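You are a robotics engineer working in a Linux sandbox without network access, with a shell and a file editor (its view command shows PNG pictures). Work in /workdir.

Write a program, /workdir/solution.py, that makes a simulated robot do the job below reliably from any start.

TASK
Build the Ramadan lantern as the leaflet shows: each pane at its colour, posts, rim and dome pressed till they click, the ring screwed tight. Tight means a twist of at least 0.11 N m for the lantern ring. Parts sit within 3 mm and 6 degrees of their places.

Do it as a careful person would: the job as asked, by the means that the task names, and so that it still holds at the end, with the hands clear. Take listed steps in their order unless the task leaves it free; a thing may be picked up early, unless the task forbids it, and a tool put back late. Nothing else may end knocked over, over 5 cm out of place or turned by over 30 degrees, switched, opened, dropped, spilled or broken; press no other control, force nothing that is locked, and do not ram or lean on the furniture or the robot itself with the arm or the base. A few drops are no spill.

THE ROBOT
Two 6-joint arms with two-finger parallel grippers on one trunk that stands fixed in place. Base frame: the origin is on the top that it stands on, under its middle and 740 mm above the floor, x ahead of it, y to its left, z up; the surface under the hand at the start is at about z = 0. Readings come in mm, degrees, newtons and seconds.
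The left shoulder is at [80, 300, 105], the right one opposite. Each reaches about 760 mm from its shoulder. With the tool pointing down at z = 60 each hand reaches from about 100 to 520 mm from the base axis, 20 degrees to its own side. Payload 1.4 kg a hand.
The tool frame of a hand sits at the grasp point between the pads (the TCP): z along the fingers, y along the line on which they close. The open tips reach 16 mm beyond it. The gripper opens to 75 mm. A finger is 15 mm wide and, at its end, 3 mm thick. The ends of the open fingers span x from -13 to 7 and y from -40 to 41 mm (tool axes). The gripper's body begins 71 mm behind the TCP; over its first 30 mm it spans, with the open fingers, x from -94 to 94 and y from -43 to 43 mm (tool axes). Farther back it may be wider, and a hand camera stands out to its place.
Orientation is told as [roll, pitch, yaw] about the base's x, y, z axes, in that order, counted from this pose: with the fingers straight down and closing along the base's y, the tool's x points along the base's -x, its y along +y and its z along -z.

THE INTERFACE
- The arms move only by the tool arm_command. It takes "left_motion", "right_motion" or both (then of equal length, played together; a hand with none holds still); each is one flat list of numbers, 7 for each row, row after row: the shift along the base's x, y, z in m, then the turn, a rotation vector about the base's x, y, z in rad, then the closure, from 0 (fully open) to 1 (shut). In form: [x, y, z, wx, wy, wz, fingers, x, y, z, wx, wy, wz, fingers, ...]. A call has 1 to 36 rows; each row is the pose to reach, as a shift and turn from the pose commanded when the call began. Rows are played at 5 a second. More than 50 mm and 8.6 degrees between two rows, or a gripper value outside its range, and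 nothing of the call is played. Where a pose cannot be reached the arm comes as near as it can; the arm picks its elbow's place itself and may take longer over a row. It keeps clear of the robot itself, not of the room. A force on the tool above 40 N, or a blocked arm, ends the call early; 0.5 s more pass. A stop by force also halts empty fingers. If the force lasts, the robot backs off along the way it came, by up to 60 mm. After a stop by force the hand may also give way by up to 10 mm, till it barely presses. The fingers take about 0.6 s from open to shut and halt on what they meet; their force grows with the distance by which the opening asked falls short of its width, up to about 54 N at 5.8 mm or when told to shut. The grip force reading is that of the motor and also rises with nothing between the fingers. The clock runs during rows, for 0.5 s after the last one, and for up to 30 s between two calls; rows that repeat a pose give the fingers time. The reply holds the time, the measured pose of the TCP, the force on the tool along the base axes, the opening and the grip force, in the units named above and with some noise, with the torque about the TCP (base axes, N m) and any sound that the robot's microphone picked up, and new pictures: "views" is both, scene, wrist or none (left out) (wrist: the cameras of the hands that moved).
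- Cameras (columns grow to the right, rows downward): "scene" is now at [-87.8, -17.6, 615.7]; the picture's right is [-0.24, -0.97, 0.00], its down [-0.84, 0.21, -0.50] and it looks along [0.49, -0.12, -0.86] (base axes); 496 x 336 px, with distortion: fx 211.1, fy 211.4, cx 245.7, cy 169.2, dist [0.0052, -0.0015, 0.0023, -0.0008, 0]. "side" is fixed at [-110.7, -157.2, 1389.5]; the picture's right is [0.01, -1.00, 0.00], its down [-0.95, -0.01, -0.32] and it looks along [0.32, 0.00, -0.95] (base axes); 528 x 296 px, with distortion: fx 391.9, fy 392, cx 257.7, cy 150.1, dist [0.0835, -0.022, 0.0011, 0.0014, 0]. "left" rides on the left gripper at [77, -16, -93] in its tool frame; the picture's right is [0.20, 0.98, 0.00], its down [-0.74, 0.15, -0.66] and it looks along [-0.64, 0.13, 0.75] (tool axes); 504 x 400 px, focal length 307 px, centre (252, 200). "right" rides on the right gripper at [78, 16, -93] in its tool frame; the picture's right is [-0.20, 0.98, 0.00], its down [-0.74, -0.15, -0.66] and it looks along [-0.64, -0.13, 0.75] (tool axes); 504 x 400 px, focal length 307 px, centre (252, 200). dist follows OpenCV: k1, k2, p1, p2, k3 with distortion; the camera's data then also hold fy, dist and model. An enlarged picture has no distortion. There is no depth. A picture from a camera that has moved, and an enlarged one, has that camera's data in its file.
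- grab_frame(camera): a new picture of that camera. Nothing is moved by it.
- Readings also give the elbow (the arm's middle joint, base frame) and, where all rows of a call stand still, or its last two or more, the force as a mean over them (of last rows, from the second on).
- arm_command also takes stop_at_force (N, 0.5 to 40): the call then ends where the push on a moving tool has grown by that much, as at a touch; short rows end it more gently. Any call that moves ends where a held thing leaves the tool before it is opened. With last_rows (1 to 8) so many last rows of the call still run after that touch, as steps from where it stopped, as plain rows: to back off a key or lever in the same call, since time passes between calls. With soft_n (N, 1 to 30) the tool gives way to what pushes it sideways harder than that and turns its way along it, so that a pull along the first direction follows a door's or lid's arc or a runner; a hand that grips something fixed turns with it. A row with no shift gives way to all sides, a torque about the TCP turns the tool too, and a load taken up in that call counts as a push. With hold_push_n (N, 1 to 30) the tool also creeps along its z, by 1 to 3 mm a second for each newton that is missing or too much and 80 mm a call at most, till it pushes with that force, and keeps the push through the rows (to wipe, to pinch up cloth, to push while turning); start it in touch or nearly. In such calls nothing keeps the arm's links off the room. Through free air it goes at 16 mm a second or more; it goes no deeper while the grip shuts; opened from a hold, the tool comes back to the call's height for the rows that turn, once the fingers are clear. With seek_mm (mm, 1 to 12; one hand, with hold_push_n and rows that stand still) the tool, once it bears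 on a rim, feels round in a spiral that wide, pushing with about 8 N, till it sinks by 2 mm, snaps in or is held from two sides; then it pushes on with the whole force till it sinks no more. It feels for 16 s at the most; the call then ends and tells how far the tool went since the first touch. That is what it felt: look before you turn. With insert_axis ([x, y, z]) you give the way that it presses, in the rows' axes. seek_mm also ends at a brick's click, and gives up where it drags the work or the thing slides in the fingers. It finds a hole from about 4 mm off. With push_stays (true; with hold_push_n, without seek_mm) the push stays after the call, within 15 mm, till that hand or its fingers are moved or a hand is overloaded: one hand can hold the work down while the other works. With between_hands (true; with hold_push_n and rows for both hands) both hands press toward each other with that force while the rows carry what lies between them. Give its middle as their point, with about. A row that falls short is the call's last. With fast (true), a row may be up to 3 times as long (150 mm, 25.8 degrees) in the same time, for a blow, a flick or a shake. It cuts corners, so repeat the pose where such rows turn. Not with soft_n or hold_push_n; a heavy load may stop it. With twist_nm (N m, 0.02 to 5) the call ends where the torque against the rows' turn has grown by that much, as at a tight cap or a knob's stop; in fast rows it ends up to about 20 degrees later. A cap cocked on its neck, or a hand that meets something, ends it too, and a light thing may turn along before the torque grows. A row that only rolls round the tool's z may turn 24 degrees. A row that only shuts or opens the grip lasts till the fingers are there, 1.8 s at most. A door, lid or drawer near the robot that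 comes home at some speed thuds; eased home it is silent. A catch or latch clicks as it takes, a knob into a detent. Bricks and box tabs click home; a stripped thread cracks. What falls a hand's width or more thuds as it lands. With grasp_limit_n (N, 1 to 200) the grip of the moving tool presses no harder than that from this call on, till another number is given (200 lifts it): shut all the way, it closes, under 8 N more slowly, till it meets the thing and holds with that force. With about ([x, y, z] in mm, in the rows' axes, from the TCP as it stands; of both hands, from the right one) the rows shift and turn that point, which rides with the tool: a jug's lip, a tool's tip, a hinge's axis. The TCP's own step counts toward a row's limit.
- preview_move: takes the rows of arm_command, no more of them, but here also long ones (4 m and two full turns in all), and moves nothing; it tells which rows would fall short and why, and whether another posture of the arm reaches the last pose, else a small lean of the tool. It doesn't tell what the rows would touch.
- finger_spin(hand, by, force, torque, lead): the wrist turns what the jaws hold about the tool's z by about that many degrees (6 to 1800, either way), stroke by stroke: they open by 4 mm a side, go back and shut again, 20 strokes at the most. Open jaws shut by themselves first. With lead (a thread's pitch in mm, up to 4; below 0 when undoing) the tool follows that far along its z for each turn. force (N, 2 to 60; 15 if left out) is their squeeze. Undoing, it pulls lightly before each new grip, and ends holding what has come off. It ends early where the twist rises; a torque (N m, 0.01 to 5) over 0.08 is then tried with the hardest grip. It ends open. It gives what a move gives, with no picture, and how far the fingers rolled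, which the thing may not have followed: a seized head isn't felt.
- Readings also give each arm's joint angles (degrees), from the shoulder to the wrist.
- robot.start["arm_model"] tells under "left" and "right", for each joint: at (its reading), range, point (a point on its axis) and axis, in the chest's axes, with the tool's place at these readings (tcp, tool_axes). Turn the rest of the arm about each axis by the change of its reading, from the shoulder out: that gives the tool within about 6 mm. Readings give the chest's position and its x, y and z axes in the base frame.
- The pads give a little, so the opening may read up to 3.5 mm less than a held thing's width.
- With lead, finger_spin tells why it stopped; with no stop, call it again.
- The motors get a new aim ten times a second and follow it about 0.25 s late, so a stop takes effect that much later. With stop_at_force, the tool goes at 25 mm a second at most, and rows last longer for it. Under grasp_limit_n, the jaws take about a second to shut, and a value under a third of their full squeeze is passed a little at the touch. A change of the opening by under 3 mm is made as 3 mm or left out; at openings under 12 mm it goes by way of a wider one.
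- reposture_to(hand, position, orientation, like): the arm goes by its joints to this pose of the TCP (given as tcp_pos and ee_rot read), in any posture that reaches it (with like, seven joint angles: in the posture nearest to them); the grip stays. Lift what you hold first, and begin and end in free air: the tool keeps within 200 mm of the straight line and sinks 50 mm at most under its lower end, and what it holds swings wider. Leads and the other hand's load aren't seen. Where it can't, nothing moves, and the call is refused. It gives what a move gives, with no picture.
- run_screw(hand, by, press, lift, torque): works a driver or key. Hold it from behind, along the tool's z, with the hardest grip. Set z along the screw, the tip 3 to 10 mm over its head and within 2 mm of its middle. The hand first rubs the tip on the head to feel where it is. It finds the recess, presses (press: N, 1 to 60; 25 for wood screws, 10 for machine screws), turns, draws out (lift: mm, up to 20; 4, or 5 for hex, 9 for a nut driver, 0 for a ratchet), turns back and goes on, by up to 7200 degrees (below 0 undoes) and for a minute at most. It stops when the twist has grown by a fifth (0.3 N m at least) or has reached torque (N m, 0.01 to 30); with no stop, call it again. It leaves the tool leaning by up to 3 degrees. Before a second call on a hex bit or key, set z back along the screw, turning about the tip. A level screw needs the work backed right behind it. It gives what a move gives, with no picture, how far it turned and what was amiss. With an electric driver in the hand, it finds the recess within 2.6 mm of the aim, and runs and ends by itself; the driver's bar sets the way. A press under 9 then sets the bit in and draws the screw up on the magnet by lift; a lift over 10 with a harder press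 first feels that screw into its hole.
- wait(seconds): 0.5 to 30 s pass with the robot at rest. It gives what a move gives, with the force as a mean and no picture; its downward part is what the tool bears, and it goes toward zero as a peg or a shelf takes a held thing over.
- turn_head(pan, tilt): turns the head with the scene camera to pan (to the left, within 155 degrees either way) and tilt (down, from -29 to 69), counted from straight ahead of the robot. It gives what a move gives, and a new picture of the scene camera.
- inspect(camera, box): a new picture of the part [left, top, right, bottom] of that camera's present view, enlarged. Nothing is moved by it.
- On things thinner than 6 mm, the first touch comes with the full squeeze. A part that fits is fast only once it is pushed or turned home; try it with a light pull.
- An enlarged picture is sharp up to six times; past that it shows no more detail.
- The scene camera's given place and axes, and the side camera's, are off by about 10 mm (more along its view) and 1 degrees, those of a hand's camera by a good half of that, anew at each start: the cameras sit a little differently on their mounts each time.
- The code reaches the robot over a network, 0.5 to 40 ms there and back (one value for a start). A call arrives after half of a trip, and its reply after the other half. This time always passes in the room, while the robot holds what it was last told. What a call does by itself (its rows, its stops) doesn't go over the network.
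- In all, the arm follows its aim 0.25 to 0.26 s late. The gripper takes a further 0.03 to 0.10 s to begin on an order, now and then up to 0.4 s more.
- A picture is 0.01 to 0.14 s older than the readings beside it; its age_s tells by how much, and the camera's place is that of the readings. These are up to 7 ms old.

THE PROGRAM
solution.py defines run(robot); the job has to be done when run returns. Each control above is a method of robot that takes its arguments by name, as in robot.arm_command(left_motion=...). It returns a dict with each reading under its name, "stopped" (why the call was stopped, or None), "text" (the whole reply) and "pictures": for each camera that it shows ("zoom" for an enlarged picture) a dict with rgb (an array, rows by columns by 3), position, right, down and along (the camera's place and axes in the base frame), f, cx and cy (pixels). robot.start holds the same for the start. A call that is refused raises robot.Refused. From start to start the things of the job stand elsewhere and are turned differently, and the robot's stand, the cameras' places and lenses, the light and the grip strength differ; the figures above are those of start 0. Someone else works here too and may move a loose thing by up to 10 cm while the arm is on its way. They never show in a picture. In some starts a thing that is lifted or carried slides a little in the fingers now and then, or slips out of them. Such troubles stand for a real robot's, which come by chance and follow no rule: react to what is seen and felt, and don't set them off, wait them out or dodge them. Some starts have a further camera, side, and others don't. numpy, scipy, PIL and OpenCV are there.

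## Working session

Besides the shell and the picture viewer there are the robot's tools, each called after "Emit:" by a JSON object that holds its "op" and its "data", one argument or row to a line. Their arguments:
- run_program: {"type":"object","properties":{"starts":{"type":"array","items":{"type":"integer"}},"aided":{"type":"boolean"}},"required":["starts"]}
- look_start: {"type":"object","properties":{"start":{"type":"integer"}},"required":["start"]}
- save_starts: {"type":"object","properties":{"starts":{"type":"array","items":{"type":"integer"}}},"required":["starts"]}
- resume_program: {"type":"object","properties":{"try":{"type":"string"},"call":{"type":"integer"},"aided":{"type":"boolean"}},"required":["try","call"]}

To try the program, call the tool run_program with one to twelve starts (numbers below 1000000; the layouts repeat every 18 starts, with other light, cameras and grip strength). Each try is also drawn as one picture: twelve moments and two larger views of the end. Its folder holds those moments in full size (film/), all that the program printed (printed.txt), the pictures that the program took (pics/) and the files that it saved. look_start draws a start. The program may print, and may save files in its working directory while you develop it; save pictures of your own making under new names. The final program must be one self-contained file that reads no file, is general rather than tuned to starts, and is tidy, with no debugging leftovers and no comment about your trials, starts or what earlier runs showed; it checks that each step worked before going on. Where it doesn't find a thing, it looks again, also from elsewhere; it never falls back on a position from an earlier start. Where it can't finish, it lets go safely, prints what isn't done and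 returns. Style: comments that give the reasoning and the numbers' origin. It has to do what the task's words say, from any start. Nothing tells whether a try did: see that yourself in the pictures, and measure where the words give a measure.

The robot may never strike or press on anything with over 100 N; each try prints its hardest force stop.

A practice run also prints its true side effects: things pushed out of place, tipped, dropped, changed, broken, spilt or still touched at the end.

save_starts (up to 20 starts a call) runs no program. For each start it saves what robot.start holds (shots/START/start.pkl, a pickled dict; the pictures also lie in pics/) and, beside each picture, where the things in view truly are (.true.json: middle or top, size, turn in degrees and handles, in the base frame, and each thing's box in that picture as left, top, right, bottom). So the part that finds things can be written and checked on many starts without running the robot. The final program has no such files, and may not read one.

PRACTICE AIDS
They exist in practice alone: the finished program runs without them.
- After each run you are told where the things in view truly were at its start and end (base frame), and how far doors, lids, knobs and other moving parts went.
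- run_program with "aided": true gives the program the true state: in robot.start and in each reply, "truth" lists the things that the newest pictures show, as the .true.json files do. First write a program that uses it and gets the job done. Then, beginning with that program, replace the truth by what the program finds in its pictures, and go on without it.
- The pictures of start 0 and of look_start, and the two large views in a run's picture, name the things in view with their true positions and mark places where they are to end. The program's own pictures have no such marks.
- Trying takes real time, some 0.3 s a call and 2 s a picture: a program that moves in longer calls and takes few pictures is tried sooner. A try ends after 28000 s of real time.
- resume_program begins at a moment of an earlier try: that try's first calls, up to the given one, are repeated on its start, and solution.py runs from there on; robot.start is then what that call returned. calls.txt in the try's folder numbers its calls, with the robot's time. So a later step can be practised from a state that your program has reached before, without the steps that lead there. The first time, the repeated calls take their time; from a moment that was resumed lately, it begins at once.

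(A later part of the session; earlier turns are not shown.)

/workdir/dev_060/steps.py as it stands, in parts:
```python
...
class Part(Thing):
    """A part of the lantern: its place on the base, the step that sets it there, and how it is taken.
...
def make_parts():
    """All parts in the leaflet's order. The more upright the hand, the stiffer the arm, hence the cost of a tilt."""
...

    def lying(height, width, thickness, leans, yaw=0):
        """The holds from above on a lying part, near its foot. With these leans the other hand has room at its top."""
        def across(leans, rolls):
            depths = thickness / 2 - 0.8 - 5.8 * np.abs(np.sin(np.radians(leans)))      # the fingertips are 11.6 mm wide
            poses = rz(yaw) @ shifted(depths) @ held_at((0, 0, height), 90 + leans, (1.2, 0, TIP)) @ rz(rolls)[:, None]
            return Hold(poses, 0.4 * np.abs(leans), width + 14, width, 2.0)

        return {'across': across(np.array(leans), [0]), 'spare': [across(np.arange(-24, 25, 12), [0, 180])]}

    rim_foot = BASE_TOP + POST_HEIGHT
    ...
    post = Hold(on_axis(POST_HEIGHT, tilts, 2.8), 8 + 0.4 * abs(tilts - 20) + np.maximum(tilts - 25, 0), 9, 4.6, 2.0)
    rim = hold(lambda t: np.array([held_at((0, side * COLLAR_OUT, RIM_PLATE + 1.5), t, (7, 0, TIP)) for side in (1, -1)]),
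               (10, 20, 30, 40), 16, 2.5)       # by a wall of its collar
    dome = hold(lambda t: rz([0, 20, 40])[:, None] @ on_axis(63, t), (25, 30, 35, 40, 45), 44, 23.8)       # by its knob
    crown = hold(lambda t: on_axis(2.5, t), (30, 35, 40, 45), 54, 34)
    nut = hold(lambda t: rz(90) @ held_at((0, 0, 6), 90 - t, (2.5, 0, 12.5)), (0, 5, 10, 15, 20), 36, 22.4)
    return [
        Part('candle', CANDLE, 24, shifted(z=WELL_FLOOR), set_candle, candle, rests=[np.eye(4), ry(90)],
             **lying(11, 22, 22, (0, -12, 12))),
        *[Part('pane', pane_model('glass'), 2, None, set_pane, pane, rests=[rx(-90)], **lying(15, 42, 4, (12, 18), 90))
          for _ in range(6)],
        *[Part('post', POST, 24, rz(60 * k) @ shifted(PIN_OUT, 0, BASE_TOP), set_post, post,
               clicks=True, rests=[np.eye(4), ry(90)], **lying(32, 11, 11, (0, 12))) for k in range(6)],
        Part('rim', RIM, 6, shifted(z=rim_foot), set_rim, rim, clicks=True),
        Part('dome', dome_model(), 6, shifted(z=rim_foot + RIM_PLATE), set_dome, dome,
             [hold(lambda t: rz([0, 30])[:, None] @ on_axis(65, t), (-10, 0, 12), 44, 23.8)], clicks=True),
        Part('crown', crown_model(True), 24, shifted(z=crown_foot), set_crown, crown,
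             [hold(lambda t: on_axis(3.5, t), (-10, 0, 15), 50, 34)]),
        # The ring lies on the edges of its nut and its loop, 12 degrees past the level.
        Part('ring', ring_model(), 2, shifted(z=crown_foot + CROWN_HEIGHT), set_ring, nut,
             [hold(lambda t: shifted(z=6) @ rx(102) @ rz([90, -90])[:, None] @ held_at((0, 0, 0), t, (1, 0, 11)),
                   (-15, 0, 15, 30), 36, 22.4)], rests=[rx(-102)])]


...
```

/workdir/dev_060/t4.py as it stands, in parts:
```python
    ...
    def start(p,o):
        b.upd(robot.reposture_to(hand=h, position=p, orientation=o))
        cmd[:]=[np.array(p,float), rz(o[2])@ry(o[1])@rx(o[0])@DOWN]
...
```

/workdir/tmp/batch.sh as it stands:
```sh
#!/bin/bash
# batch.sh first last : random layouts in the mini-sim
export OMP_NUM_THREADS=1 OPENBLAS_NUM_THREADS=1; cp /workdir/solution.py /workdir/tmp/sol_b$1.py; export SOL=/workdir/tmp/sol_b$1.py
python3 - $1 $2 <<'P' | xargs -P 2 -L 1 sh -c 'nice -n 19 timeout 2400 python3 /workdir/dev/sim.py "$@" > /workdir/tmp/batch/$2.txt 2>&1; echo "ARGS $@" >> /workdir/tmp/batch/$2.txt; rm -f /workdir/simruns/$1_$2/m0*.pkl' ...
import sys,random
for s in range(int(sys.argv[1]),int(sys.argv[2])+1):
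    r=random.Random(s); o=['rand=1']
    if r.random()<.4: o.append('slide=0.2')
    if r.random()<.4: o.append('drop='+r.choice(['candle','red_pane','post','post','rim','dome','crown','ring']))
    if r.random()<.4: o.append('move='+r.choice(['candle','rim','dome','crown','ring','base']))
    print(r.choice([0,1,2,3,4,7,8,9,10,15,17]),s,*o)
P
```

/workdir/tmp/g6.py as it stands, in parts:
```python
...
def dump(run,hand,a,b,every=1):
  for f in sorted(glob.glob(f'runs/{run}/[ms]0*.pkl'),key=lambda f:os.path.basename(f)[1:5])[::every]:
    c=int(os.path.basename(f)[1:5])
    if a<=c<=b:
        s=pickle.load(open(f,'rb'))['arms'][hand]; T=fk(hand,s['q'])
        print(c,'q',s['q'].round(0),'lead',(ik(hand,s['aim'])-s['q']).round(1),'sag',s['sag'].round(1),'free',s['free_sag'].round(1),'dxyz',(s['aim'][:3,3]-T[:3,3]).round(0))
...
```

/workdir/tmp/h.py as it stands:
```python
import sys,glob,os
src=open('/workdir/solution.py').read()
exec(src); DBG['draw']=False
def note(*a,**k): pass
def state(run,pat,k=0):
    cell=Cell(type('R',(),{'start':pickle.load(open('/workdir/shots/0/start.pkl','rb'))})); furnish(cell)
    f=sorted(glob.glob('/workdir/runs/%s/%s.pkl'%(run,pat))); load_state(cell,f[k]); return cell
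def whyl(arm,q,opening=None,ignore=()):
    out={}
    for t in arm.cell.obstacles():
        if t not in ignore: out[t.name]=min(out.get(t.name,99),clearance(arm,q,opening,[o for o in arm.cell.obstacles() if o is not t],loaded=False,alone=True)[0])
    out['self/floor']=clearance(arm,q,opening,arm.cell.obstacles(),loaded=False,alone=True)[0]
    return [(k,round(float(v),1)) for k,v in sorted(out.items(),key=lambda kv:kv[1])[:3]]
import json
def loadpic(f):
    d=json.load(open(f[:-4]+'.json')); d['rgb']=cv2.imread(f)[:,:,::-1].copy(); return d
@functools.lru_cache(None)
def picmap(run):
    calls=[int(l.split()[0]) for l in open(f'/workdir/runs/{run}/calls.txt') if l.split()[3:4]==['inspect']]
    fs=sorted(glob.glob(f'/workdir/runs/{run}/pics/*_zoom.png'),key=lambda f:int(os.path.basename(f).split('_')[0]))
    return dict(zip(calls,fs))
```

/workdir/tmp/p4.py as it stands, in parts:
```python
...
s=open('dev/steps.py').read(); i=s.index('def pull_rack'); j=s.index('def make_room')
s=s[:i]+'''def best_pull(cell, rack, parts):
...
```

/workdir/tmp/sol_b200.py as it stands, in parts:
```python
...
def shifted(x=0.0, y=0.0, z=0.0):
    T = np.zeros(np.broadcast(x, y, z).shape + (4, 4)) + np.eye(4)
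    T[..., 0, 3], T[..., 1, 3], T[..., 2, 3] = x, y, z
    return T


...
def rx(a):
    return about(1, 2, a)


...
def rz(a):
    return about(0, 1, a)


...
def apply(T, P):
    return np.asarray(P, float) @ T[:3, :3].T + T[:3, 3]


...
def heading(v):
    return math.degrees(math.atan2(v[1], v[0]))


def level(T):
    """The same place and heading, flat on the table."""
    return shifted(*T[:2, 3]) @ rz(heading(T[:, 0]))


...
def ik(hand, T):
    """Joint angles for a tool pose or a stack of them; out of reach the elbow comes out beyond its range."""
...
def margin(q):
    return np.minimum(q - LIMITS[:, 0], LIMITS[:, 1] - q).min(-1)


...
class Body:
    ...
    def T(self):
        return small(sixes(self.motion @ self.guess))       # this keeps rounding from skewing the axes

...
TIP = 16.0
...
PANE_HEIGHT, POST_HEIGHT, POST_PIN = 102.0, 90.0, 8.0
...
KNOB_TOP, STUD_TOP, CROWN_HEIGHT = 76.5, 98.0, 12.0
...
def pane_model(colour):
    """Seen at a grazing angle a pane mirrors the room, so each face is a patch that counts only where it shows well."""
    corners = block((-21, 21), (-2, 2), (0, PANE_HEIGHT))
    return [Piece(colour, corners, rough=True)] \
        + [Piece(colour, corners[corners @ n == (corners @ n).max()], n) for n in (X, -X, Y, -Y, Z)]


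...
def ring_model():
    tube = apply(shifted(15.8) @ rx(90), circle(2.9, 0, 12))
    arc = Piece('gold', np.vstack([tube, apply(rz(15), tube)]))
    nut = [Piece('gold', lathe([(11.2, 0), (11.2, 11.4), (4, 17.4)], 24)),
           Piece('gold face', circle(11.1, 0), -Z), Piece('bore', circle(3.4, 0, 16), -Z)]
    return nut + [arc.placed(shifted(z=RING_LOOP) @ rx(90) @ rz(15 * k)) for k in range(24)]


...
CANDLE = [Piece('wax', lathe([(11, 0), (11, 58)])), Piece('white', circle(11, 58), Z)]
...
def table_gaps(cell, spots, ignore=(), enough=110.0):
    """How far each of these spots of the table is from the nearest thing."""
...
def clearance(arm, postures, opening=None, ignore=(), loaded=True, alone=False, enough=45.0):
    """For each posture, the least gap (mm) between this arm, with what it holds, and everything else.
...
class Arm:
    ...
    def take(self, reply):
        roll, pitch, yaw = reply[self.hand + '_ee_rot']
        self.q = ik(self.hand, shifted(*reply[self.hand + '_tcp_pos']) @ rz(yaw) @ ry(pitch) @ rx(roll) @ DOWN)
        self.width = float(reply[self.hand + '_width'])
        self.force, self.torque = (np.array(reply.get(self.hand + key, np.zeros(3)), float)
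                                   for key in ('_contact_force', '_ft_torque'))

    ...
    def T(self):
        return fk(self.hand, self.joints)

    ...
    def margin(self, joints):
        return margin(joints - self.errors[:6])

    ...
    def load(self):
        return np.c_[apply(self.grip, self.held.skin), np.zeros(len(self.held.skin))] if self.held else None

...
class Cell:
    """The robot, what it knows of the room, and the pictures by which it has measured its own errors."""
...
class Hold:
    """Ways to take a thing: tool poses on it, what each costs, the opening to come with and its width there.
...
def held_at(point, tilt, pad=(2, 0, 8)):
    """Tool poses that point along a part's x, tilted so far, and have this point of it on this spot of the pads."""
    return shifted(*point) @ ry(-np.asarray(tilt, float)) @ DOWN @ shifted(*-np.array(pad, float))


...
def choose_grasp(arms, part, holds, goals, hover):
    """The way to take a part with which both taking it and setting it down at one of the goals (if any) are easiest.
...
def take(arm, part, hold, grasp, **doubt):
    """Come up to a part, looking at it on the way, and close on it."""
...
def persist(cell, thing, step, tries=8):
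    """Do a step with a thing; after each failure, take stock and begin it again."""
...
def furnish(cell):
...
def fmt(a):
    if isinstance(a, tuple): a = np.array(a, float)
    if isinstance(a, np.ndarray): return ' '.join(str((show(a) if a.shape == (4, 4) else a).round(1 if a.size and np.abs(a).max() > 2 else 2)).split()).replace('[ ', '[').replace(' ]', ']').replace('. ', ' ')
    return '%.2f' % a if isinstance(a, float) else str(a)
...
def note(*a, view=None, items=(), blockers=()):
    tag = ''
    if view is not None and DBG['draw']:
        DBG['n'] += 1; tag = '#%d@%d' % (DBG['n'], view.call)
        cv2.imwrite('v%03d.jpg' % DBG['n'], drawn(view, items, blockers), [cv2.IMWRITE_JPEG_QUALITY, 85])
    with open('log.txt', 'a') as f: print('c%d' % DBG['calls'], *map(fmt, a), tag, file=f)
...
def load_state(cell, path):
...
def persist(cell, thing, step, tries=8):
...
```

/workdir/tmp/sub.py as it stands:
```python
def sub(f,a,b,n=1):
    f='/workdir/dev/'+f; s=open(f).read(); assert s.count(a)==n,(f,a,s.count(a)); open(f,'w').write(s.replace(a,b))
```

```bash
cd /workdir && cat > tmp/r1.py <<'E'
exec(open('/workdir/tmp/h.py').read())
def sstate(run,pat,k=0):
    cell=Cell(type('R',(),{'start':pickle.load(open('/workdir/shots/0/start.pkl','rb'))})); furnish(cell)
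    f=sorted(glob.glob('/workdir/simruns/%s/%s.pkl'%(run,pat))); load_state(cell,f[k]); return cell
def why(cell,part,holds):
    for arm in cell.arms.values():
        for hi,hold in enumerate(holds):
            P=((part.T@part.alike)[:,None]@hold.poses).reshape(-1,4,4); q=ik(arm.hand,P); ok=arm.margin(q)>2
            if not ok.any(): print(arm.hand,hi,'unreachable'); continue
            c=clearance(arm,q[ok],hold.opening,[part],loaded=False,alone=True)
            print(arm.hand,hi,ok.sum(),'of',len(ok),'best',c.max().round(1),q[ok][np.argmax(c)].round(),whyl(arm,q[ok][np.argmax(c)],hold.opening,[part]))
if __name__=='__main__':
  for run in ('2_209','10_218'):
    cell=sstate(run,'s*_ring',1); ring=cell.parts[-1]
    print(run,fmt(ring.T),'axis',ring.T[:3,2].round(2),[(w.name,fmt(w.T),w.slack) for w in cell.walls])
    why(cell,ring,[ring.hold]+ring.spare)
E
python3 tmp/r1.py; python3 - <<'E'
import pickle,numpy as np
L=pickle.load(open('/workdir/tmp/layouts.pkl','rb'))
for k,l in L.items(): print(k,'walls',np.round(l['walls']),'ring',l['ring'][:2,3].round(),'crown',l['crown'][:2,3].round(),'dome',l['dome'][:2,3].round(),'leaf',l['leaflet'][:2,3].round(),'candle',l['candle'][:2,3].round())
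E
grep -h "TROUBLE" runs/0[456]*/log.txt | grep "left the tool" | awk '{print $3}' | sort | uniq -c
```

```text
2_209 [389.9 -613.1 13.7 -102.1 -0.1 108.5] axis [-0.93 -0.31 -0.21] [('stand', '[421.7 -410.1 0 0 0 -0.]', 2.0), ('wall', '[-170 0 0 0 0 180.]', 2.0), ('wall', '[546 0 0 0 0 0.]', 2.0), ('wall', '[0 430 0 0 0 90.]', 2.0), ('wall', '[-0 -690 0 0 0 -90.]', 2.0)]
left 0 unreachable
left 1 unreachable
right 0 5 of 10 best -45.6 [ -54.   36.   84.   57.   12. -108.] [('wall', -45.6), ('leaflet', -14.4), ('stand', -13.4)]
right 1 5 of 16 best -17.0 [-44.  41.  71.  61.  13.  62.] [('leaflet', -17.0), ('stand', -16.2), ('wall', -13.6)]
10_218 [376.3 -321.7 13.2 -101.9 0.1 5.5] axis [-0.09  0.97 -0.21] [('stand', '[424.9 -359 0 0 0 0.]', 2.0), ('wall', '[-170 0 0 0 0 180.]', 2.0), ('wall', '[546 0 0 0 0 0.]', 2.0), ('wall', '[0 460 0 0 0 90.]', 2.0), ('wall', '[-0 -660 0 0 0 -90.]', 2.0)]
left 0 unreachable
left 1 unreachable
right 0 5 of 10 best -2.0 [ 12.  15. 114.  52. -12.  83.] [('leaflet', -2.0), ('stand', -1.0), ('post rack', 7.0)]
right 1 8 of 16 best -2.7 [ 13.  16. 114.  52. -15.  82.] [('leaflet', -2.7), ('stand', -1.7), ('post rack', 5.6)]
0 walls [ 550.  427. -696.] ring [ 377. -480.] crown [ 304. -291.] dome [ 260. -406.] leaf [ 431. -412.] candle [269. 176.]
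1 walls [ 542.  430. -720.] ring [ 332. -424.] crown [ 249. -297.] dome [ 341. -299.] leaf [ 421. -460.] candle [433.  89.]
2 walls [ 548.  433. -694.] ring [ 261. -569.] crown [ 373. -533.] dome [ 262. -387.] leaf [ 422. -410.] candle [375. 224.]
3 walls [ 549.  627. -521.] ring [ 265. -303.] crown [ 352. -250.] dome [ 166. -161.] leaf [ 415. -261.] candle [284. 441.]
4 walls [ 547.  428. -697.] ring [ 202. -382.] crown [ 336. -607.] dome [ 321. -324.] leaf [ 431. -411.] candle [408. 395.]
7 walls [ 546.  430. -702.] ring [ 149. -348.] crown [ 359. -493.] dome [ 324. -329.] leaf [ 427. -408.] candle [514. 118.]
8 walls [ 549.  475. -650.] ring [ 174. -435.] crown [ 308. -540.] dome [ 159. -168.] leaf [ 430. -359.] candle [404. 435.]
9 walls [ 546.  423. -678.] ring [ 178. -416.] crown [ 361. -423.] dome [ 219. -313.] leaf [ 422. -410.] candle [452. 387.]
10 walls [ 549.  465. -620.] ring [ 252. -454.] crown [ 324. -412.] dome [ 338. -230.] leaf [ 425. -359.] candle [515. 198.]
13 walls [ 497.  474. -657.] ring [ 294. -472.] crown [ 310. -143.] dome [ 290. -341.] leaf [ 380. -363.] candle [310. -28.]
15 walls [ 550  482 -652] ring [ 374. -448.] crown [ 195. -419.] dome [ 244. -278.] leaf [ 426. -360.] candle [509. 359.]
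17 walls [ 546.  429. -698.] ring [ 348. -365.] crown [ 352. -279.] dome [ 248. -294.] leaf [ 430. -432.] candle [518. 267.]
      4 dome
      8 post
      6 rim
     15 ring
```

```bash
cd /workdir && cat dev/parts.py; cat > tmp/r2.py <<'E'
exec(open('/workdir/tmp/r1.py').read().split("if __name__")[0])
cell=sstate('10_218','s*_ring',1); rng=np.random.default_rng(0)
by={p.name:p for p in cell.parts}
name=sys.argv[1]; part=by[name]; part.holder=None
x0,x1,y0,y1=[float(a) for a in sys.argv[2:6]]
bad=[];N=int(sys.argv[6])
for k in range(N):
    part.T=shifted(rng.uniform(x0,x1),rng.uniform(y0,y1))@rz(rng.uniform(0,360))@part.rests[0]
    if table_gaps(cell,apply(part.T,part.skin)*(1,1,0),[part]).min()<8: continue
    if not choose_grasp(cell.arms.values(),part,[part.hold]+part.spare,None,0).arm: bad.append(np.r_[part.T[:2,3],heading(part.T[:,0])].round())
print(name,len(bad),'of',N); print(*bad[:30])
E
python3 tmp/r2.py ring 150 390 -600 -150 300; python3 tmp/r2.py crown 150 390 -600 -150 150;  python3 tmp/r2.py dome 150 360 -560 -150 100
```

```text
# ---------------------------------------------------------------- the lantern's parts
# All sizes (mm) were measured in enlarged pictures of the parts. Each part's origin is the middle of its
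# underside, and the corners of the six-sided ones lie on its x axis.

COLOURS = ('red', 'green', 'blue')
BASE_TOP, BASE_SIDE, WELL_FLOOR, WELL_SIDE = 30.4, 61.2, 16.3, 11.6     # the well is the candle's socket
SLOT_OUT, PIN_OUT, PIN_TOP = 48.4, 56.4, 38.0
PANE_HEIGHT, POST_HEIGHT, POST_PIN = 102.0, 90.0, 8.0
RIM_PLATE, COLLAR_TOP, COLLAR_OUT = 6.0, 16.0, 36.0
KNOB_TOP, STUD_TOP, CROWN_HEIGHT = 76.5, 98.0, 12.0
RING_LOOP = 32.4
RACK_PLACES = np.arange(100, -101, -40)
RACK_FLOOR = 5.0
RING_ENTRY = 9.5        # how far above its seat the ring meets the stud's tip


def base_model(marks=()):
    model = [Piece('gold', lathe([(77, 0), (77, 5.8), (72.7, 16.4)], 6)),
             Piece('gold', lathe([(70.7, 16.4), (70.7, BASE_TOP)], 6))]
    for k, colour in enumerate(marks):
        model += [Piece(colour, block((52.85, 61.5), (-18, 18), (30.7,)), Z).placed(rz(60 * k + 30)),
                  Piece(colour, block((61.5,), (-18, 18), (18.6, 30.7)), X).placed(rz(60 * k + 30))]
    return model


def pane_model(colour):
    """Seen at a grazing angle a pane mirrors the room, so each face is a patch that counts only where it shows well."""
    corners = block((-21, 21), (-2, 2), (0, PANE_HEIGHT))
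    return [Piece(colour, corners, rough=True)] \
        + [Piece(colour, corners[corners @ n == (corners @ n).max()], n) for n in (X, -X, Y, -Y, Z)]


def six_walls(outer, inner, bottom, top):
    return [Piece('gold', np.vstack([circle(r, z, 6, 60 * k)[:2] for r in (outer, inner) for z in (bottom, top)]))
            for k in range(6)]


def dome_model():
    profile = np.array([(49.2, 12), (52.4, 18), (48.2, 32.6), (33.5, 48.4), (13.5, 61)])
    model = [Piece('gold', lathe([(49.2, 0), profile[0]], 6)), Piece('gold', lathe(profile, 6)),
             Piece('gold', lathe([(11.9, 61), (11.9, KNOB_TOP)])),
             Piece('gold', lathe([(2.8, KNOB_TOP), (2.8, STUD_TOP - 1), (1.8, STUD_TOP)], 16))]
    for band, size in ((1, 4.1), (2, 3.0)):     # a dark dot sits in the middle of each face of two bands
        low, high = (np.array([r * math.sqrt(0.75), 0, z]) for r, z in profile[band:band + 2])
        axes = np.array([Y, unit(high - low), np.cross(Y, unit(high - low))])
        dot = Piece('gap', circle(size, 0.3, 12) @ axes + (low + high) / 2, axes[2])
        model += [dot.placed(rz(30 + 60 * k)) for k in range(6)]
    return model


def crown_model(on_table):
    """On the table its sides are lost in its own shadow, and only the top is good to measure by."""
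    profiles = [(13.5, 0), (13.5, 1.5)], [(13, 1.5), (17, 4), (17, CROWN_HEIGHT)]
    return [Piece('teal', lathe(profile), rough=on_table) for profile in profiles] \
        + [Piece('teal face', circle(17, CROWN_HEIGHT), Z), Piece('bore', circle(3.4, CROWN_HEIGHT, 16), Z)]


def ring_model():
    tube = apply(shifted(15.8) @ rx(90), circle(2.9, 0, 12))
    arc = Piece('gold', np.vstack([tube, apply(rz(15), tube)]))
    nut = [Piece('gold', lathe([(11.2, 0), (11.2, 11.4), (4, 17.4)], 24)),
           Piece('gold face', circle(11.1, 0), -Z), Piece('bore', circle(3.4, 0, 16), -Z)]
    return nut + [arc.placed(shifted(z=RING_LOOP) @ rx(90) @ rz(15 * k)) for k in range(24)]


POST = [Piece('brass', lathe([(5.5, 0), (5.5, POST_HEIGHT)], 24)),
        Piece('brass', lathe([(2.3, POST_HEIGHT), (2.3, 95.5), (0.8, POST_HEIGHT + POST_PIN)], 12))]
CANDLE = [Piece('wax', lathe([(11, 0), (11, 58)])), Piece('white', circle(11, 58), Z)]
RIM = six_walls(69.25, 40.25, 0, RIM_PLATE) + six_walls(42.8, 40.25, RIM_PLATE, COLLAR_TOP)
PANE_RACK = [Piece('wood', block((-32, 32), (-116.5, 116.5), (0, 22)))]
POST_RACK = [Piece('wood', block((-23.7, 23.7), (-118, 118), (0, 27.7)))]
LEAFLET = [Piece('paper', [(x + t, y, z) for y in (-212, 212) for x, z in ((0, 0), (80, 294)) for t in (0, 1)])]


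ring 18 of 300
[ 142. -254.  -31.] [ 332. -582.  -97.] [ 165. -338.  -26.] [ 144. -253. -139.] [ 159. -300.    6.] [ 264. -600.  -82.] [ 406. -324.  115.] [ 391. -225.  175.] [ 261. -589. -103.] [ 391. -240.   64.] [ 395. -438.   59.] [ 130. -265. -116.] [ 179. -323.    2.] [ 388. -608.   24.] [ 180. -305.   79.] [ 333. -580.  -31.] [ 173. -308.  108.] [ 168. -284.  148.]
crown 0 of 150

dome 0 of 100
```

```bash
cd /workdir && for f in tmp/batch/22[2-9].txt tmp/batch/23*.txt; do echo "$(grep ARGS $f | cut -c6-) | $(grep -c HIT $f) hits | $(grep -E 'BUILT|GAVE|CRASH|Giving' $f | cut -c1-120) | $(grep RESULT $f | cut -d' ' -f4-)"; done 2>/dev/null; grep -E "HIT.*(wall|pane)" tmp/batch/2*.txt; f=$(grep -l "wall -25.1" simruns/*_2??/log.txt); head -n1 tmp/batch/$(echo $f | sed 's/.*_\([0-9]*\)\/.*/\1/').txt; grep -v -e "   #" $f | grep -B12 -A3 "wall -25.1" | cut -c1-170; f=$(grep -l "blue pane -3.7" simruns/*_2??/log.txt);  grep -v -e "   #" $f | grep -B8 -A3 "pane -3.7" | cut -c1-170
```

```text
3 222 rand=1 drop=rim move=crown | 1 hits | BUILT | in base: 17 snapped 8 twist 0.27
 | 0 hits |  | 
 | 0 hits |  | 
 |  hits |  | 
tmp/batch/213.txt:   SIM 149 HIT right wall -3.1 ball 13 
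tmp/batch/213.txt:   SIM 155 HIT right wall -2.5 ball 13 
tmp/batch/213.txt:   SIM 943 HIT right wall -6.2 ball 111 
tmp/batch/213.txt:   SIM 949 HIT right wall -25.1 ball 111 
tmp/batch/214.txt:   SIM 259 HIT left blue pane -3.7 ball 115 
tmp/batch/214.txt:   SIM 871 HIT right wall -2.4 ball 98 
tmp/batch/216.txt:   SIM 257 HIT left wall -2.9 ball 136 load
tmp/batch/219.txt:   SIM 0 HIT left wall -3.0 ball 13 
LAYOUT base 221 -60 pane rack 386 305 rim 260 87 dome 260 -202 candle 422 218 crown 281 -402 ring 331 -533 yaw -17
c755 ===== set_part ring 0 933.30 
c756 see scene base [189 10.8 0.1 -0 -0 114.2] [-0.63 -0.53 0.1 -0.05 0.06 -0.22] 0.92 316 
c757 see scene ring [355.7 -559.1 13.3 -102 -0 -133.6] [0 0 0 0 0 -0.] 0.00 0 
c757 route 22.00 100 5 4 
c759 see right ring [355.9 -559.2 13.7 -102.1 0 -133.6] [-0.05 -0.37 0.08 -0.1 0.01 0.05] 0.88 275 
c761 see right ring [356 -559.3 13.7 -102.1 0.1 -133.6] [0.02 -0.1 0.14 0.02 -0.02 0.] 0.87 275 
c761 grasp ring right [-0 -10.3 1.9 0 63 90.] [-41.3 26.4 94.6 44.1 -0.5 -2.3] 
c762 SIM HIT right wall -6.2 ball 111  
c763 see right ring [355.8 -559.2 13.6 -102.1 0 -133.6] [0.05 0.14 -0.13 -0.03 0.01 -0.03] 0.88 292 
c765 see right ring [355.8 -559.3 13.6 -102.1 0 -133.6] [0.05 0.08 0.02 0.05 0.01 -0.02] 0.86 388 
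c766 at grasp [-0.15 -0.08 -0.04 0.04 0.05 0.01] 
c767 closed 21.20 0 
c768 SIM HIT right wall -25.1 ball 111  
c768 lifted 21.20 
c774 see right ring [265.1 -416.4 13.5 -102.1 0 -119.9] [-0 -1.6 6.4 -0.1 -0.1 0.] 0.86 284 
c776 see right ring [265.1 -416.5 13.5 -102.1 0.1 -120.] [0.13 -0.02 0.04 -0.01 0.04 0.04] 0.86 278 
c187 see left pane rack [449.7 214 0 -0 0 173.1] [-0.07 -0.07 0.17 -0.02 0.02 0.01] 0.93 396 
c187 grasp pane rack left [13.2 20 53.7 180 50 -0.] [-18.5 -0.8 134.7 -3.3 8.9 7.5] 
c189 see left pane rack [449.2 214 0.2 -0 -0.2 173.] [0.43 0.05 0.2 -0 -0.27 -0.11] 1.00 310 
c191 see left pane rack [449.5 213.8 -0.1 0 -0 173.] [-0.28 0.19 -0.35 0.03 0.22 0.03] 1.00 366 
c192 at grasp [-0.1 0.2 -0.02 0.02 -0.07 -0.01] 
c193 closed 3.20 0 
c193 drag [449.5 213.8 -0.1 0 -0 173.] 39.92 1.50 0.00 3.20 [0 0 0.] 
c194 drag [407.1 220.5 -8 -0.9 -2.5 -178.] 6.14 0.00 0.08 3.20 [0 0 0.] 
c196 SIM HIT left blue pane -3.7 ball 115  
c199 see left pane rack [402.1 224.2 -0.1 0 -0 -177.9] [2 -0.8 -0.1 0 -0 0.] 0.99 432 
c199 pull [48.4 -4.4 -0 0 -0 9.] [6.] 
c199 pull [24 0 0 0 0 0.] [-inf] 
```

```bash
cd /workdir && cat > tmp/r3.py <<'E'
exec(open('/workdir/tmp/r1.py').read().split("if __name__")[0])
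cell=sstate('10_218','s*_ring',1); rng=np.random.default_rng(0)
part=cell.parts[-1]; part.holder=None
t=np.array([-15,0,15,30.])
rolled=Hold(shifted(z=6)@rz([-18,18,-9,9])[:,None,None]@rx(102)@rz([90,-90])[:,None]@held_at((0,0,0),t,(1,0,11)),0.,34,22.4)
t=np.array([-30,-22,45.])
more=Hold(shifted(z=6)@rx(102)@rz([90,-90])[:,None]@held_at((0,0,0),t,(1,0,11)),0.,34,22.4)
t=np.array([-25,-12,0,12.])
ends=Hold(shifted(z=9.7)@rx(90)@rz([0,180])[:,None]@held_at((0,0,0),t,(1,0,11)),0.,31,19.5)
n=0;res=[]
for k in range(700):
    part.T=shifted(rng.uniform(150,390),rng.uniform(-600,-150))@rz(rng.uniform(0,360))@part.rests[0]
    if table_gaps(cell,apply(part.T,part.skin)*(1,1,0),[part]).min()<8: continue
    n+=1
    if not choose_grasp(cell.arms.values(),part,[part.hold]+part.spare,None,0).arm:
        r=[choose_grasp(cell.arms.values(),part,[h],None,0).arm is not None for h in (rolled,more,ends)]; res.append(r)
        if not any(r): print(apply(part.T,part.middle)[:2].round(),round(heading(part.T[:,0])))
res=np.array(res); print(n,len(res),res.sum(0),(res[:,0]|res[:,1]).sum(),(res[:,0]|res[:,2]).sum(),res.any(1).sum())
E
time python3 tmp/r3.py
```

```text
[ 153. -276.] -116
[ 169. -292.] -72
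[ 160. -265.] -76
[ 152. -258.] -134
[ 368. -597.] 126
697 54 [36 27 29] 45 46 49
real	0m6.970s
user	0m6.961s
sys	0m0.040s
```

```bash
cd /workdir && cat b.sh; sed -n 45,95p dev/dbg.py | cut -c1-240; cat dev/t30.py dev/t29.py; sed -i 's/^t=np.array(\[-15,0,15,30.\])/t=np.array([-30,-15,0,15,30,45.])/' tmp/r3.py; python3 tmp/r3.py
```

```text
#!/bin/sh
cd /workdir; ./build.sh geo.py see.py body.py parts.py room.py arm.py cell.py find.py skills.py steps.py dbg.py ${1:+$1.py}
    st = dict(calls=DBG['calls'], cell=dict(plain(cell, ('floor', 'head_error', 'marks', 'site', 'clicks') + ('sightings',) * (kind == 's')), lens={k: {**{a: b for a, b in v.items() if a != 'rgb'}, 'rgb': np.zeros(v['rgb'].shape[:2] + (0,))
              arms={h: dict(plain(a, ('errors', 'slack', 'lag', 'side', 'sag', 'free_sag', 'closure', 'grip', 'push', 'aim', 'mount', 'q', 'width', 'held_width', 'balked', 'planned')), held=ix(a.held), across=bool(a.held) and a.manner is ge
              things=[dict(plain(t, ('name', 'T', 'slack', 'seat', 'place', 'home', 'anchor', 'clicked')), holder=ix(t.holder), colours=[q.colour for q in t.model]) for t in cell.things],
              walls=[(w.name, w.points, w.T, w.slack) for w in cell.walls])
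    pickle.dump(st, open(kind + '%04d_%s.pkl' % (DBG['calls'], name.replace(' ', '_')), 'wb'))
def load_state(cell, path):
    st = pickle.load(open(path, 'rb')); DBG['calls'] = st['calls']; cell.__dict__.update(st['cell'])
    cell.walls = [Thing(n, [Piece(None, P)], T, s) for n, P, T, s in st['walls']]
    for t, d in zip(cell.things, st['things']):
        colours = d.pop('colours'); t.__dict__.update(d); t.holder = None if d['holder'] is None else cell.things[d['holder']]
        if 'anchor' not in d: t.anchor = t.T
        cell.clicks = st['cell'].get('clicks', sum(bool(d.get('clicked')) for d in st['things'][:-4]))
        if t is cell.base: t.model = base_model(colours[2::2])
        elif t.name.endswith('pane'): t.model = pane_model(colours[0])
        elif t.name == 'crown': t.model = crown_model(t.holder is None and not any(a['held'] == cell.things.index(t) for a in st['arms'].values()))
    for h, a in cell.arms.items():
        a.__dict__.update(st['arms'][h]); a.held = None if a.held is None else cell.things[a.held]; a.manner = a.held and (a.held.across if getattr(a, 'across', 0) else getattr(a.held, 'hold', 0))
class Enough(BaseException): pass
_measure = measure
def measure(arm, part, search=0.0):
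    save_state(arm.cell, '%s_%d_%d' % (arm.hand, arm.cell.things.index(part), search), 'm'); return _measure(arm, part, search)
_persist = persist
def persist(cell, thing, step, tries=8):
    top = not DBG.get('depth'); DBG['depth'] = DBG.get('depth', 0) + 1
    def guarded(cell, thing):
        save_state(cell, thing.name)
        try: return step(cell, thing)
        except Trouble: raise
        except Exception as e: note('CRASH', repr(e), where(e)); raise Trouble('CRASH ' + repr(e) + where(e))
    guarded.__name__ = getattr(step, '__name__', 'pull')
    try:
        if top and DBG['stop'] and thing.name.endswith(DBG['stop']): raise Enough
        return _persist(cell, thing, guarded, tries)
    except Trouble:
        if not (top and DBG['go_on'] and thing.name.endswith(('candle', 'pane'))): raise
        print('SKIPPED', thing.name); note('SKIPPED', thing.name); clear_hands(cell); cell.parts.remove(thing)
    finally: DBG['depth'] -= 1
def run(robot):
    import cProfile, pstats
    if 'left' not in robot.start.get('pictures', {}): robot.start['pictures'] = pickle.load(open('/workdir/shots/0/start.pkl', 'rb'))['pictures']
    pr = cProfile.Profile(); cell = Cell(robot); furnish(cell); DBG['cell'] = cell
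    try:
        try: pr.runcall(main, cell); print('BUILT'); note('BUILT')
        except Trouble as e: print('GAVE UP', e); note('GAVE UP', e)
        except Enough: print('ENOUGH')
        save_state(cell, 'end'); clear_hands(cell)
    except Exception as e: print('CRASH', where(e), repr(e)); note('CRASH', repr(e), where(e))
    pstats.Stats(pr, stream=open('prof.txt', 'w')).sort_stats('cumtime').print_stats(45)
    print('real %.0f sim %.0f calls %d arm %.0f pics %.0f' % (time.time() - DBG['t0'], DBG['time'], DBG['calls'], DBG.get('arm_command', 0), DBG.get('inspect', 0)))
    if DBG['stop']: robot.turn_head(pan=150, tilt=-20)
def main(cell): build(cell)
def main(cell):
    import glob
    f = sorted(glob.glob('/workdir/runs/057_start1059/s*_candle.pkl'))[0]
    load_state(cell, f)
    for a in cell.arms.values(): a.take(cell.robot.start)
    persist(cell, cell.parts[0], set_part)
    raise Enough
def main(cell):
    import glob
    global pecks
    load_state(cell, glob.glob('/workdir/runs/053_start1039/s0463*')[0])
    for a in cell.arms.values(): a.take(cell.robot.start)
    todo = [p for p in in_order(cell) if p.holder is not cell.base][:3]
    _pecks = pecks; done = set()
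    def pecks(arm, *a, **k):
        if arm.held not in done:
            done.add(arm.held); arm.planned = arm.planned @ ry(10); raise Trouble('FORCED')
        return _pecks(arm, *a, **k)
    for part in todo: persist(cell, part, set_part)
    raise Enough
[ 153. -276.] -116
[ 169. -292.] -72
[ 152. -258.] -134
[ 368. -597.] 126
697 54 [46 27 29] 46 50 50
```

```bash
cd /workdir && cat > tmp/e3.py <<'E'
import sys; sys.path.insert(0,'tmp')
from sub import sub
sub('steps.py','''    return [
        Part('candle', CANDLE''','''    # The ring lies on the edges of its nut and its loop, 12 degrees past the level. The hand can lean round the nut.
    leans, tilts = np.meshgrid((0, -9, 9, -18, 18), np.arange(-30, 46, 15))
    lying_nut = Hold(shifted(z=6) @ rz(leans) @ rx(102) @ rz([90, -90])[:, None, None] @ held_at((0, 0, 0), tilts, (1, 0, 11)),
                     0.4 * np.abs(tilts) + 0.8 * np.abs(leans), 34, 22.4)
    return [
        Part('candle', CANDLE''')
sub('steps.py','''        # The ring lies on the edges of its nut and its loop, 12 degrees past the level.
        Part('ring', ring_model(), 2, shifted(z=crown_foot + CROWN_HEIGHT), set_ring, nut,
             [hold(lambda t: shifted(z=6) @ rx(102) @ rz([90, -90])[:, None] @ held_at((0, 0, 0), t, (1, 0, 11)),
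                   (-15, 0, 15, 30), 36, 22.4)], rests=[rx(-102)])]
''','''        Part('ring', ring_model(), 2, shifted(z=crown_foot + CROWN_HEIGHT), set_ring, nut, [lying_nut], rests=[rx(-102)])]
''')
E
python3 tmp/e3.py && ./b.sh && python3 tmp/r2.py ring 150 390 -600 -150 300 && cat > tmp/r4.py <<'E'
exec(open('/workdir/tmp/r1.py').read().split("if __name__")[0])
def across(height,width,thickness,leans,rolls,yaw=0):
    depths = thickness / 2 - 0.8 - 5.8 * np.abs(np.sin(np.radians(leans)))
    poses = rz(yaw) @ shifted(depths) @ held_at((0, 0, height), 90 + leans, (1.2, 0, TIP)) @ rz(rolls)[:, None]
    return Hold(poses, 0.4 * np.abs(leans), width + 14, width, 2.0)
rng=np.random.default_rng(0)
for name,pat,box,hs,w in (('candle','s*_candle',(250,530,80,420),(29,47),22),('post','s*_post',(120,470,-200,200),(10,55,80),11)):
  for run in ('061_start1085','061_start1090'):
    cell=state(run,pat,-1 if name=='candle' else 3); part=[p for p in cell.parts if p.name==name and p.holder is not cell.base][0]; part.holder=None
    ls=np.arange(-24,25,12); res=[]; n=0
    extra=[[across(h,w,w,ls,[0,180]) for h in hs],[across(h,w,w,np.array([-40,-32,32,40]),[0,180]) for h in hs]]
    tight=[across(h,w,w,np.arange(-36,37,12),[0,180]) for h in hs]
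    for h in tight: h.opening=w+8
    extra.append(tight)
    while n<100:
        part.T=shifted(rng.uniform(*box[:2]),rng.uniform(*box[2:]))@rz(rng.uniform(0,360))@part.rests[-1]
        if table_gaps(cell,apply(part.T,part.skin)*(1,1,0),[part]).min()<1: continue
        n+=1
        if not choose_grasp(cell.arms.values(),part,[part.across]+part.spare,None,0).arm:
            res.append([choose_grasp(cell.arms.values(),part,h,None,0).arm is not None for h in extra])
    res=np.array(res); print(name,run,n,len(res),res.sum(0),res[:,:2].any(1).sum())
E
time python3 tmp/r4.py
```

```text
ring 3 of 300
[ 144. -253. -139.] [ 159. -300.    6.] [ 130. -265. -116.]
candle 061_start1085 100 40 [ 9  5 10] 12
candle 061_start1090 100 36 [11  0 11] 11
post 061_start1085 100 13 [9 1 9] 9
post 061_start1090 100 18 [12  3 15] 14
real	0m14.917s
user	0m14.827s
sys	0m0.059s
```

```bash
cd /workdir && cat > tmp/e4.py <<'E'
import sys; sys.path.insert(0,'tmp')
from sub import sub
sub('steps.py','''    def lying(height, width, thickness, leans, yaw=0):
        """The holds from above on a lying part, near its foot. With these leans the other hand has room at its top."""
        def across(leans, rolls):
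            depths = thickness / 2 - 0.8 - 5.8 * np.abs(np.sin(np.radians(leans)))      # the fingertips are 11.6 mm wide
            poses = rz(yaw) @ shifted(depths) @ held_at((0, 0, height), 90 + leans, (1.2, 0, TIP)) @ rz(rolls)[:, None]
            return Hold(poses, 0.4 * np.abs(leans), width + 14, width, 2.0)

        return {'across': across(np.array(leans), [0]), 'spare': [across(np.arange(-24, 25, 12), [0, 180])]}
''','''    def lying(length, width, thickness, height, leans, yaw=0):
        """The holds from above on a lying part. At this height and with these leans, the other hand has room at its top."""
        def across(heights, leans, rolls):
            heights, leans, rolls = np.meshgrid(heights, leans, rolls)
            depths = thickness / 2 - 0.8 - 5.8 * np.abs(np.sin(np.radians(leans)))      # the fingertips are 11.6 mm wide
            poses = rz(yaw) @ shifted(depths, 0, heights) @ held_at((0, 0, 0), 90 + leans, (1.2, 0, TIP)) @ rz(rolls)
            return Hold(poses, 0.4 * np.abs(leans) + 0.1 * np.abs(heights - height), width + 14, width, 2.0)

        return {'across': across(height, leans, 0),
                'spare': [across(np.linspace(11, length - 11, 4), np.arange(-24, 25, 12), (0, 180))]}
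''')
sub('steps.py','lying(11, 22, 22, (0, -12, 12))','lying(58, 22, 22, 11, (0, -12, 12))')
sub('steps.py','''        *[Part('pane', pane_model('glass'), 2, None, set_pane, pane, rests=[rx(-90)], **lying(15, 42, 4, (12, 18), 90))
          for _ in range(6)],''','''        *[Part('pane', pane_model('glass'), 2, None, set_pane, pane, rests=[rx(-90)],
               **lying(PANE_HEIGHT, 42, 4, 15, (12, 18), 90)) for _ in range(6)],''')
sub('steps.py','lying(32, 11, 11, (0, 12))','lying(POST_HEIGHT, 11, 11, 32, (0, 12))')
E
python3 - <<'E'
exec(open('/workdir/tmp/h.py').read())
pickle.dump([(p.name,p.across.poses) for p in make_parts() if p.across],open('/workdir/tmp/ac.pkl','wb'))
E
python3 tmp/e4.py && ./b.sh && python3 - <<'E'
exec(open('/workdir/tmp/h.py').read())
old=pickle.load(open('/workdir/tmp/ac.pkl','rb'))
print([np.abs(p.across.poses-o[1]).max().round(9) for p,o in zip([p for p in make_parts() if p.across],old)],[len(p.spare[0].poses) for p in make_parts() if p.spare])
E
python3 tmp/r4.py; pkill -f tmp/batch.sh; pkill xargs; pkill -f dev/sim.py; ls runs/061_start1087/s*_ring.pkl runs/061_start1089/s*_ring.pkl; tail -3 runs/061_start1087/calls.txt | cut -c1-150
```

```text
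[np.float64(0.0), np.float64(0.0), np.float64(0.0), np.float64(0.0), np.float64(0.0), np.float64(0.0), np.float64(0.0), np.float64(0.0), np.float64(0.0), np.float64(0.0), np.float64(0.0), np.float64(0.0), np.float64(0.0)] [40, 40, 40, 40, 40, 40, 40, 40, 40, 40, 40, 40, 40, 6, 3, 60]
candle 061_start1085 100 31 [0 3 1] 3
candle 061_start1090 100 25 [0 0 0] 0
post 061_start1085 100 3 [0 0 0] 0
post 061_start1090 100 6 [1 2 3] 3
runs/061_start1087/s0777_ring.pkl
runs/061_start1089/s0764_ring.pkl
972 1544.5 s arm_command
973 1549.6 s arm_command
974 1553.4 s arm_command
```

```bash
cd /workdir && cat > dev/t31.py <<'E'
def main(cell):
    load_state(cell, '/workdir/runs/061_start1087/s0777_ring.pkl')
    for a in cell.arms.values(): a.take(cell.robot.start)
    ring = cell.parts[-1]; h = ring.spare[0]; base = h.costs.copy(); ring.hold.costs = ring.hold.costs + 200
    leans, tilts = [np.broadcast_to(a, (2, 6, 5)).ravel() for a in np.meshgrid((0, -9, 9, -18, 18), np.arange(-30, 46, 15))]
    for lean, tilt in [(18, 0), (-18, 30), (9, 45), (-18, -15), (18, 30), (0, -30)]:
        h.costs = 3.0 * np.abs(leans - lean) + 2.0 * np.abs(tilts - tilt)
        note('WANT', lean, tilt)
        persist(cell, ring, shift, 3)
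    raise Enough
E
./b.sh t31; grep -n "set_part post\|TROUBLE" runs/060_start1079/log.txt | cut -c1-100; ls runs/060_start1079/s06*
```

```text
549:c413 ===== set_part post 0 635.40 
621:c447 ===== set_part post 0 686.90 
662:c479 ===== set_part post 0 722.10 
703:c514 ===== set_part post 0 763.40 
744:c547 ===== set_part post 0 802.30 
779:c578 ===== set_part post 0 843.30 
852:c632 TROUBLE post the left arm fell short: stopped in row 3 (left hand): the arm was blocked (fo
853:c632 ===== set_part post 1 913.70 
runs/060_start1079/s0641_post.pkl
```

Emit:
{"op": "resume_program", "data": {
  "try": "061_start1087",
  "call": 777,
  "aided": false
}}

```text
start 1087: the program ran to its end; ended at 1358 s after 138 calls; force stops 0; side effects: none; picture: runs/062_start1087/film.png
truly, at the start (base frame, mm): lantern base middle [240.0, -121.0, 19.0], turned -20.0 degrees; lantern candle middle [514.0, 118.0, 29.0], turned -102.0 degrees; red pane middle [448.0, 348.0, 56.0], turned 0.0 degrees; green pane middle [448.0, 268.0, 56.0], turned 0.0 degrees; blue pane middle [448.0, 188.0, 56.0], turned 0.0 degrees; red pane middle [448.0, 308.0, 56.0], turned 0.0 degrees; green pane middle [448.0, 228.0, 56.0], turned 0.0 degrees; blue pane middle [448.0, 148.0, 56.0], turned 0.0 degrees; lantern crown middle [359.0, -493.0, 6.0], turned 47.0 degrees; lantern post middle [453.0, 40.0, 54.0], turned -90.0 degrees; lantern post middle [453.0, 0.0, 54.0], turned -90.0 degrees; lantern post middle [453.0, -40.0, 54.0], turned -90.0 degrees; lantern post middle [453.0, -80.0, 54.0], turned -90.0 degrees; lantern post middle [453.0, -120.0, 54.0], turned -90.0 degrees; lantern post middle [453.0, -160.0, 54.0], turned -90.0 degrees; lantern rim middle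 [326.0, 75.0, 8.0], turned -81.0 degrees
truly, at the end (base frame, mm): lantern base middle [190.0, -14.0, 19.0], turned -8.0 degrees; lantern candle middle [189.0, -15.0, 45.0], turned -135.0 degrees; red pane middle [197.0, 33.0, 67.0], turned -8.0 degrees; green pane middle [152.0, 16.0, 67.0], turned -128.0 degrees; blue pane middle [235.0, 4.0, 67.0], turned -69.0 degrees; red pane middle [182.0, -65.0, 67.0], turned -8.0 degrees; green pane middle [227.0, -45.0, 67.0], turned -128.0 degrees; blue pane middle [147.0, -31.0, 67.0], turned -68.0 degrees; lantern crown middle [189.0, -15.0, 208.0], turned 131.0 degrees; lantern post middle [169.0, 38.0, 79.0], turned -127.0 degrees; lantern post middle [134.0, -6.0, 79.0], turned -40.0 degrees; lantern post middle [224.0, 30.0, 79.0], turned -99.0 degrees; lantern post middle [155.0, -58.0, 79.0], turned -67.0 degrees; lantern post middle [245.0, -22.0, 79.0], turned -23.0 degrees; lantern post middle [210.0, -66.0, 79.0], turned -99.0 degrees; lantern rim middle [190.0, -14.0, 128.0], turned -129.0 degrees
ring: the right arm fell short: out of reach
ring: the right arm fell short: out of reach
ring: the left arm fell short: stopped in row 4 (left hand): the held thing left the tool; the commanded pose is now the measured one
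ENOUGH
real 2109 sim 1358 calls 915 arm 333 pics 19
```

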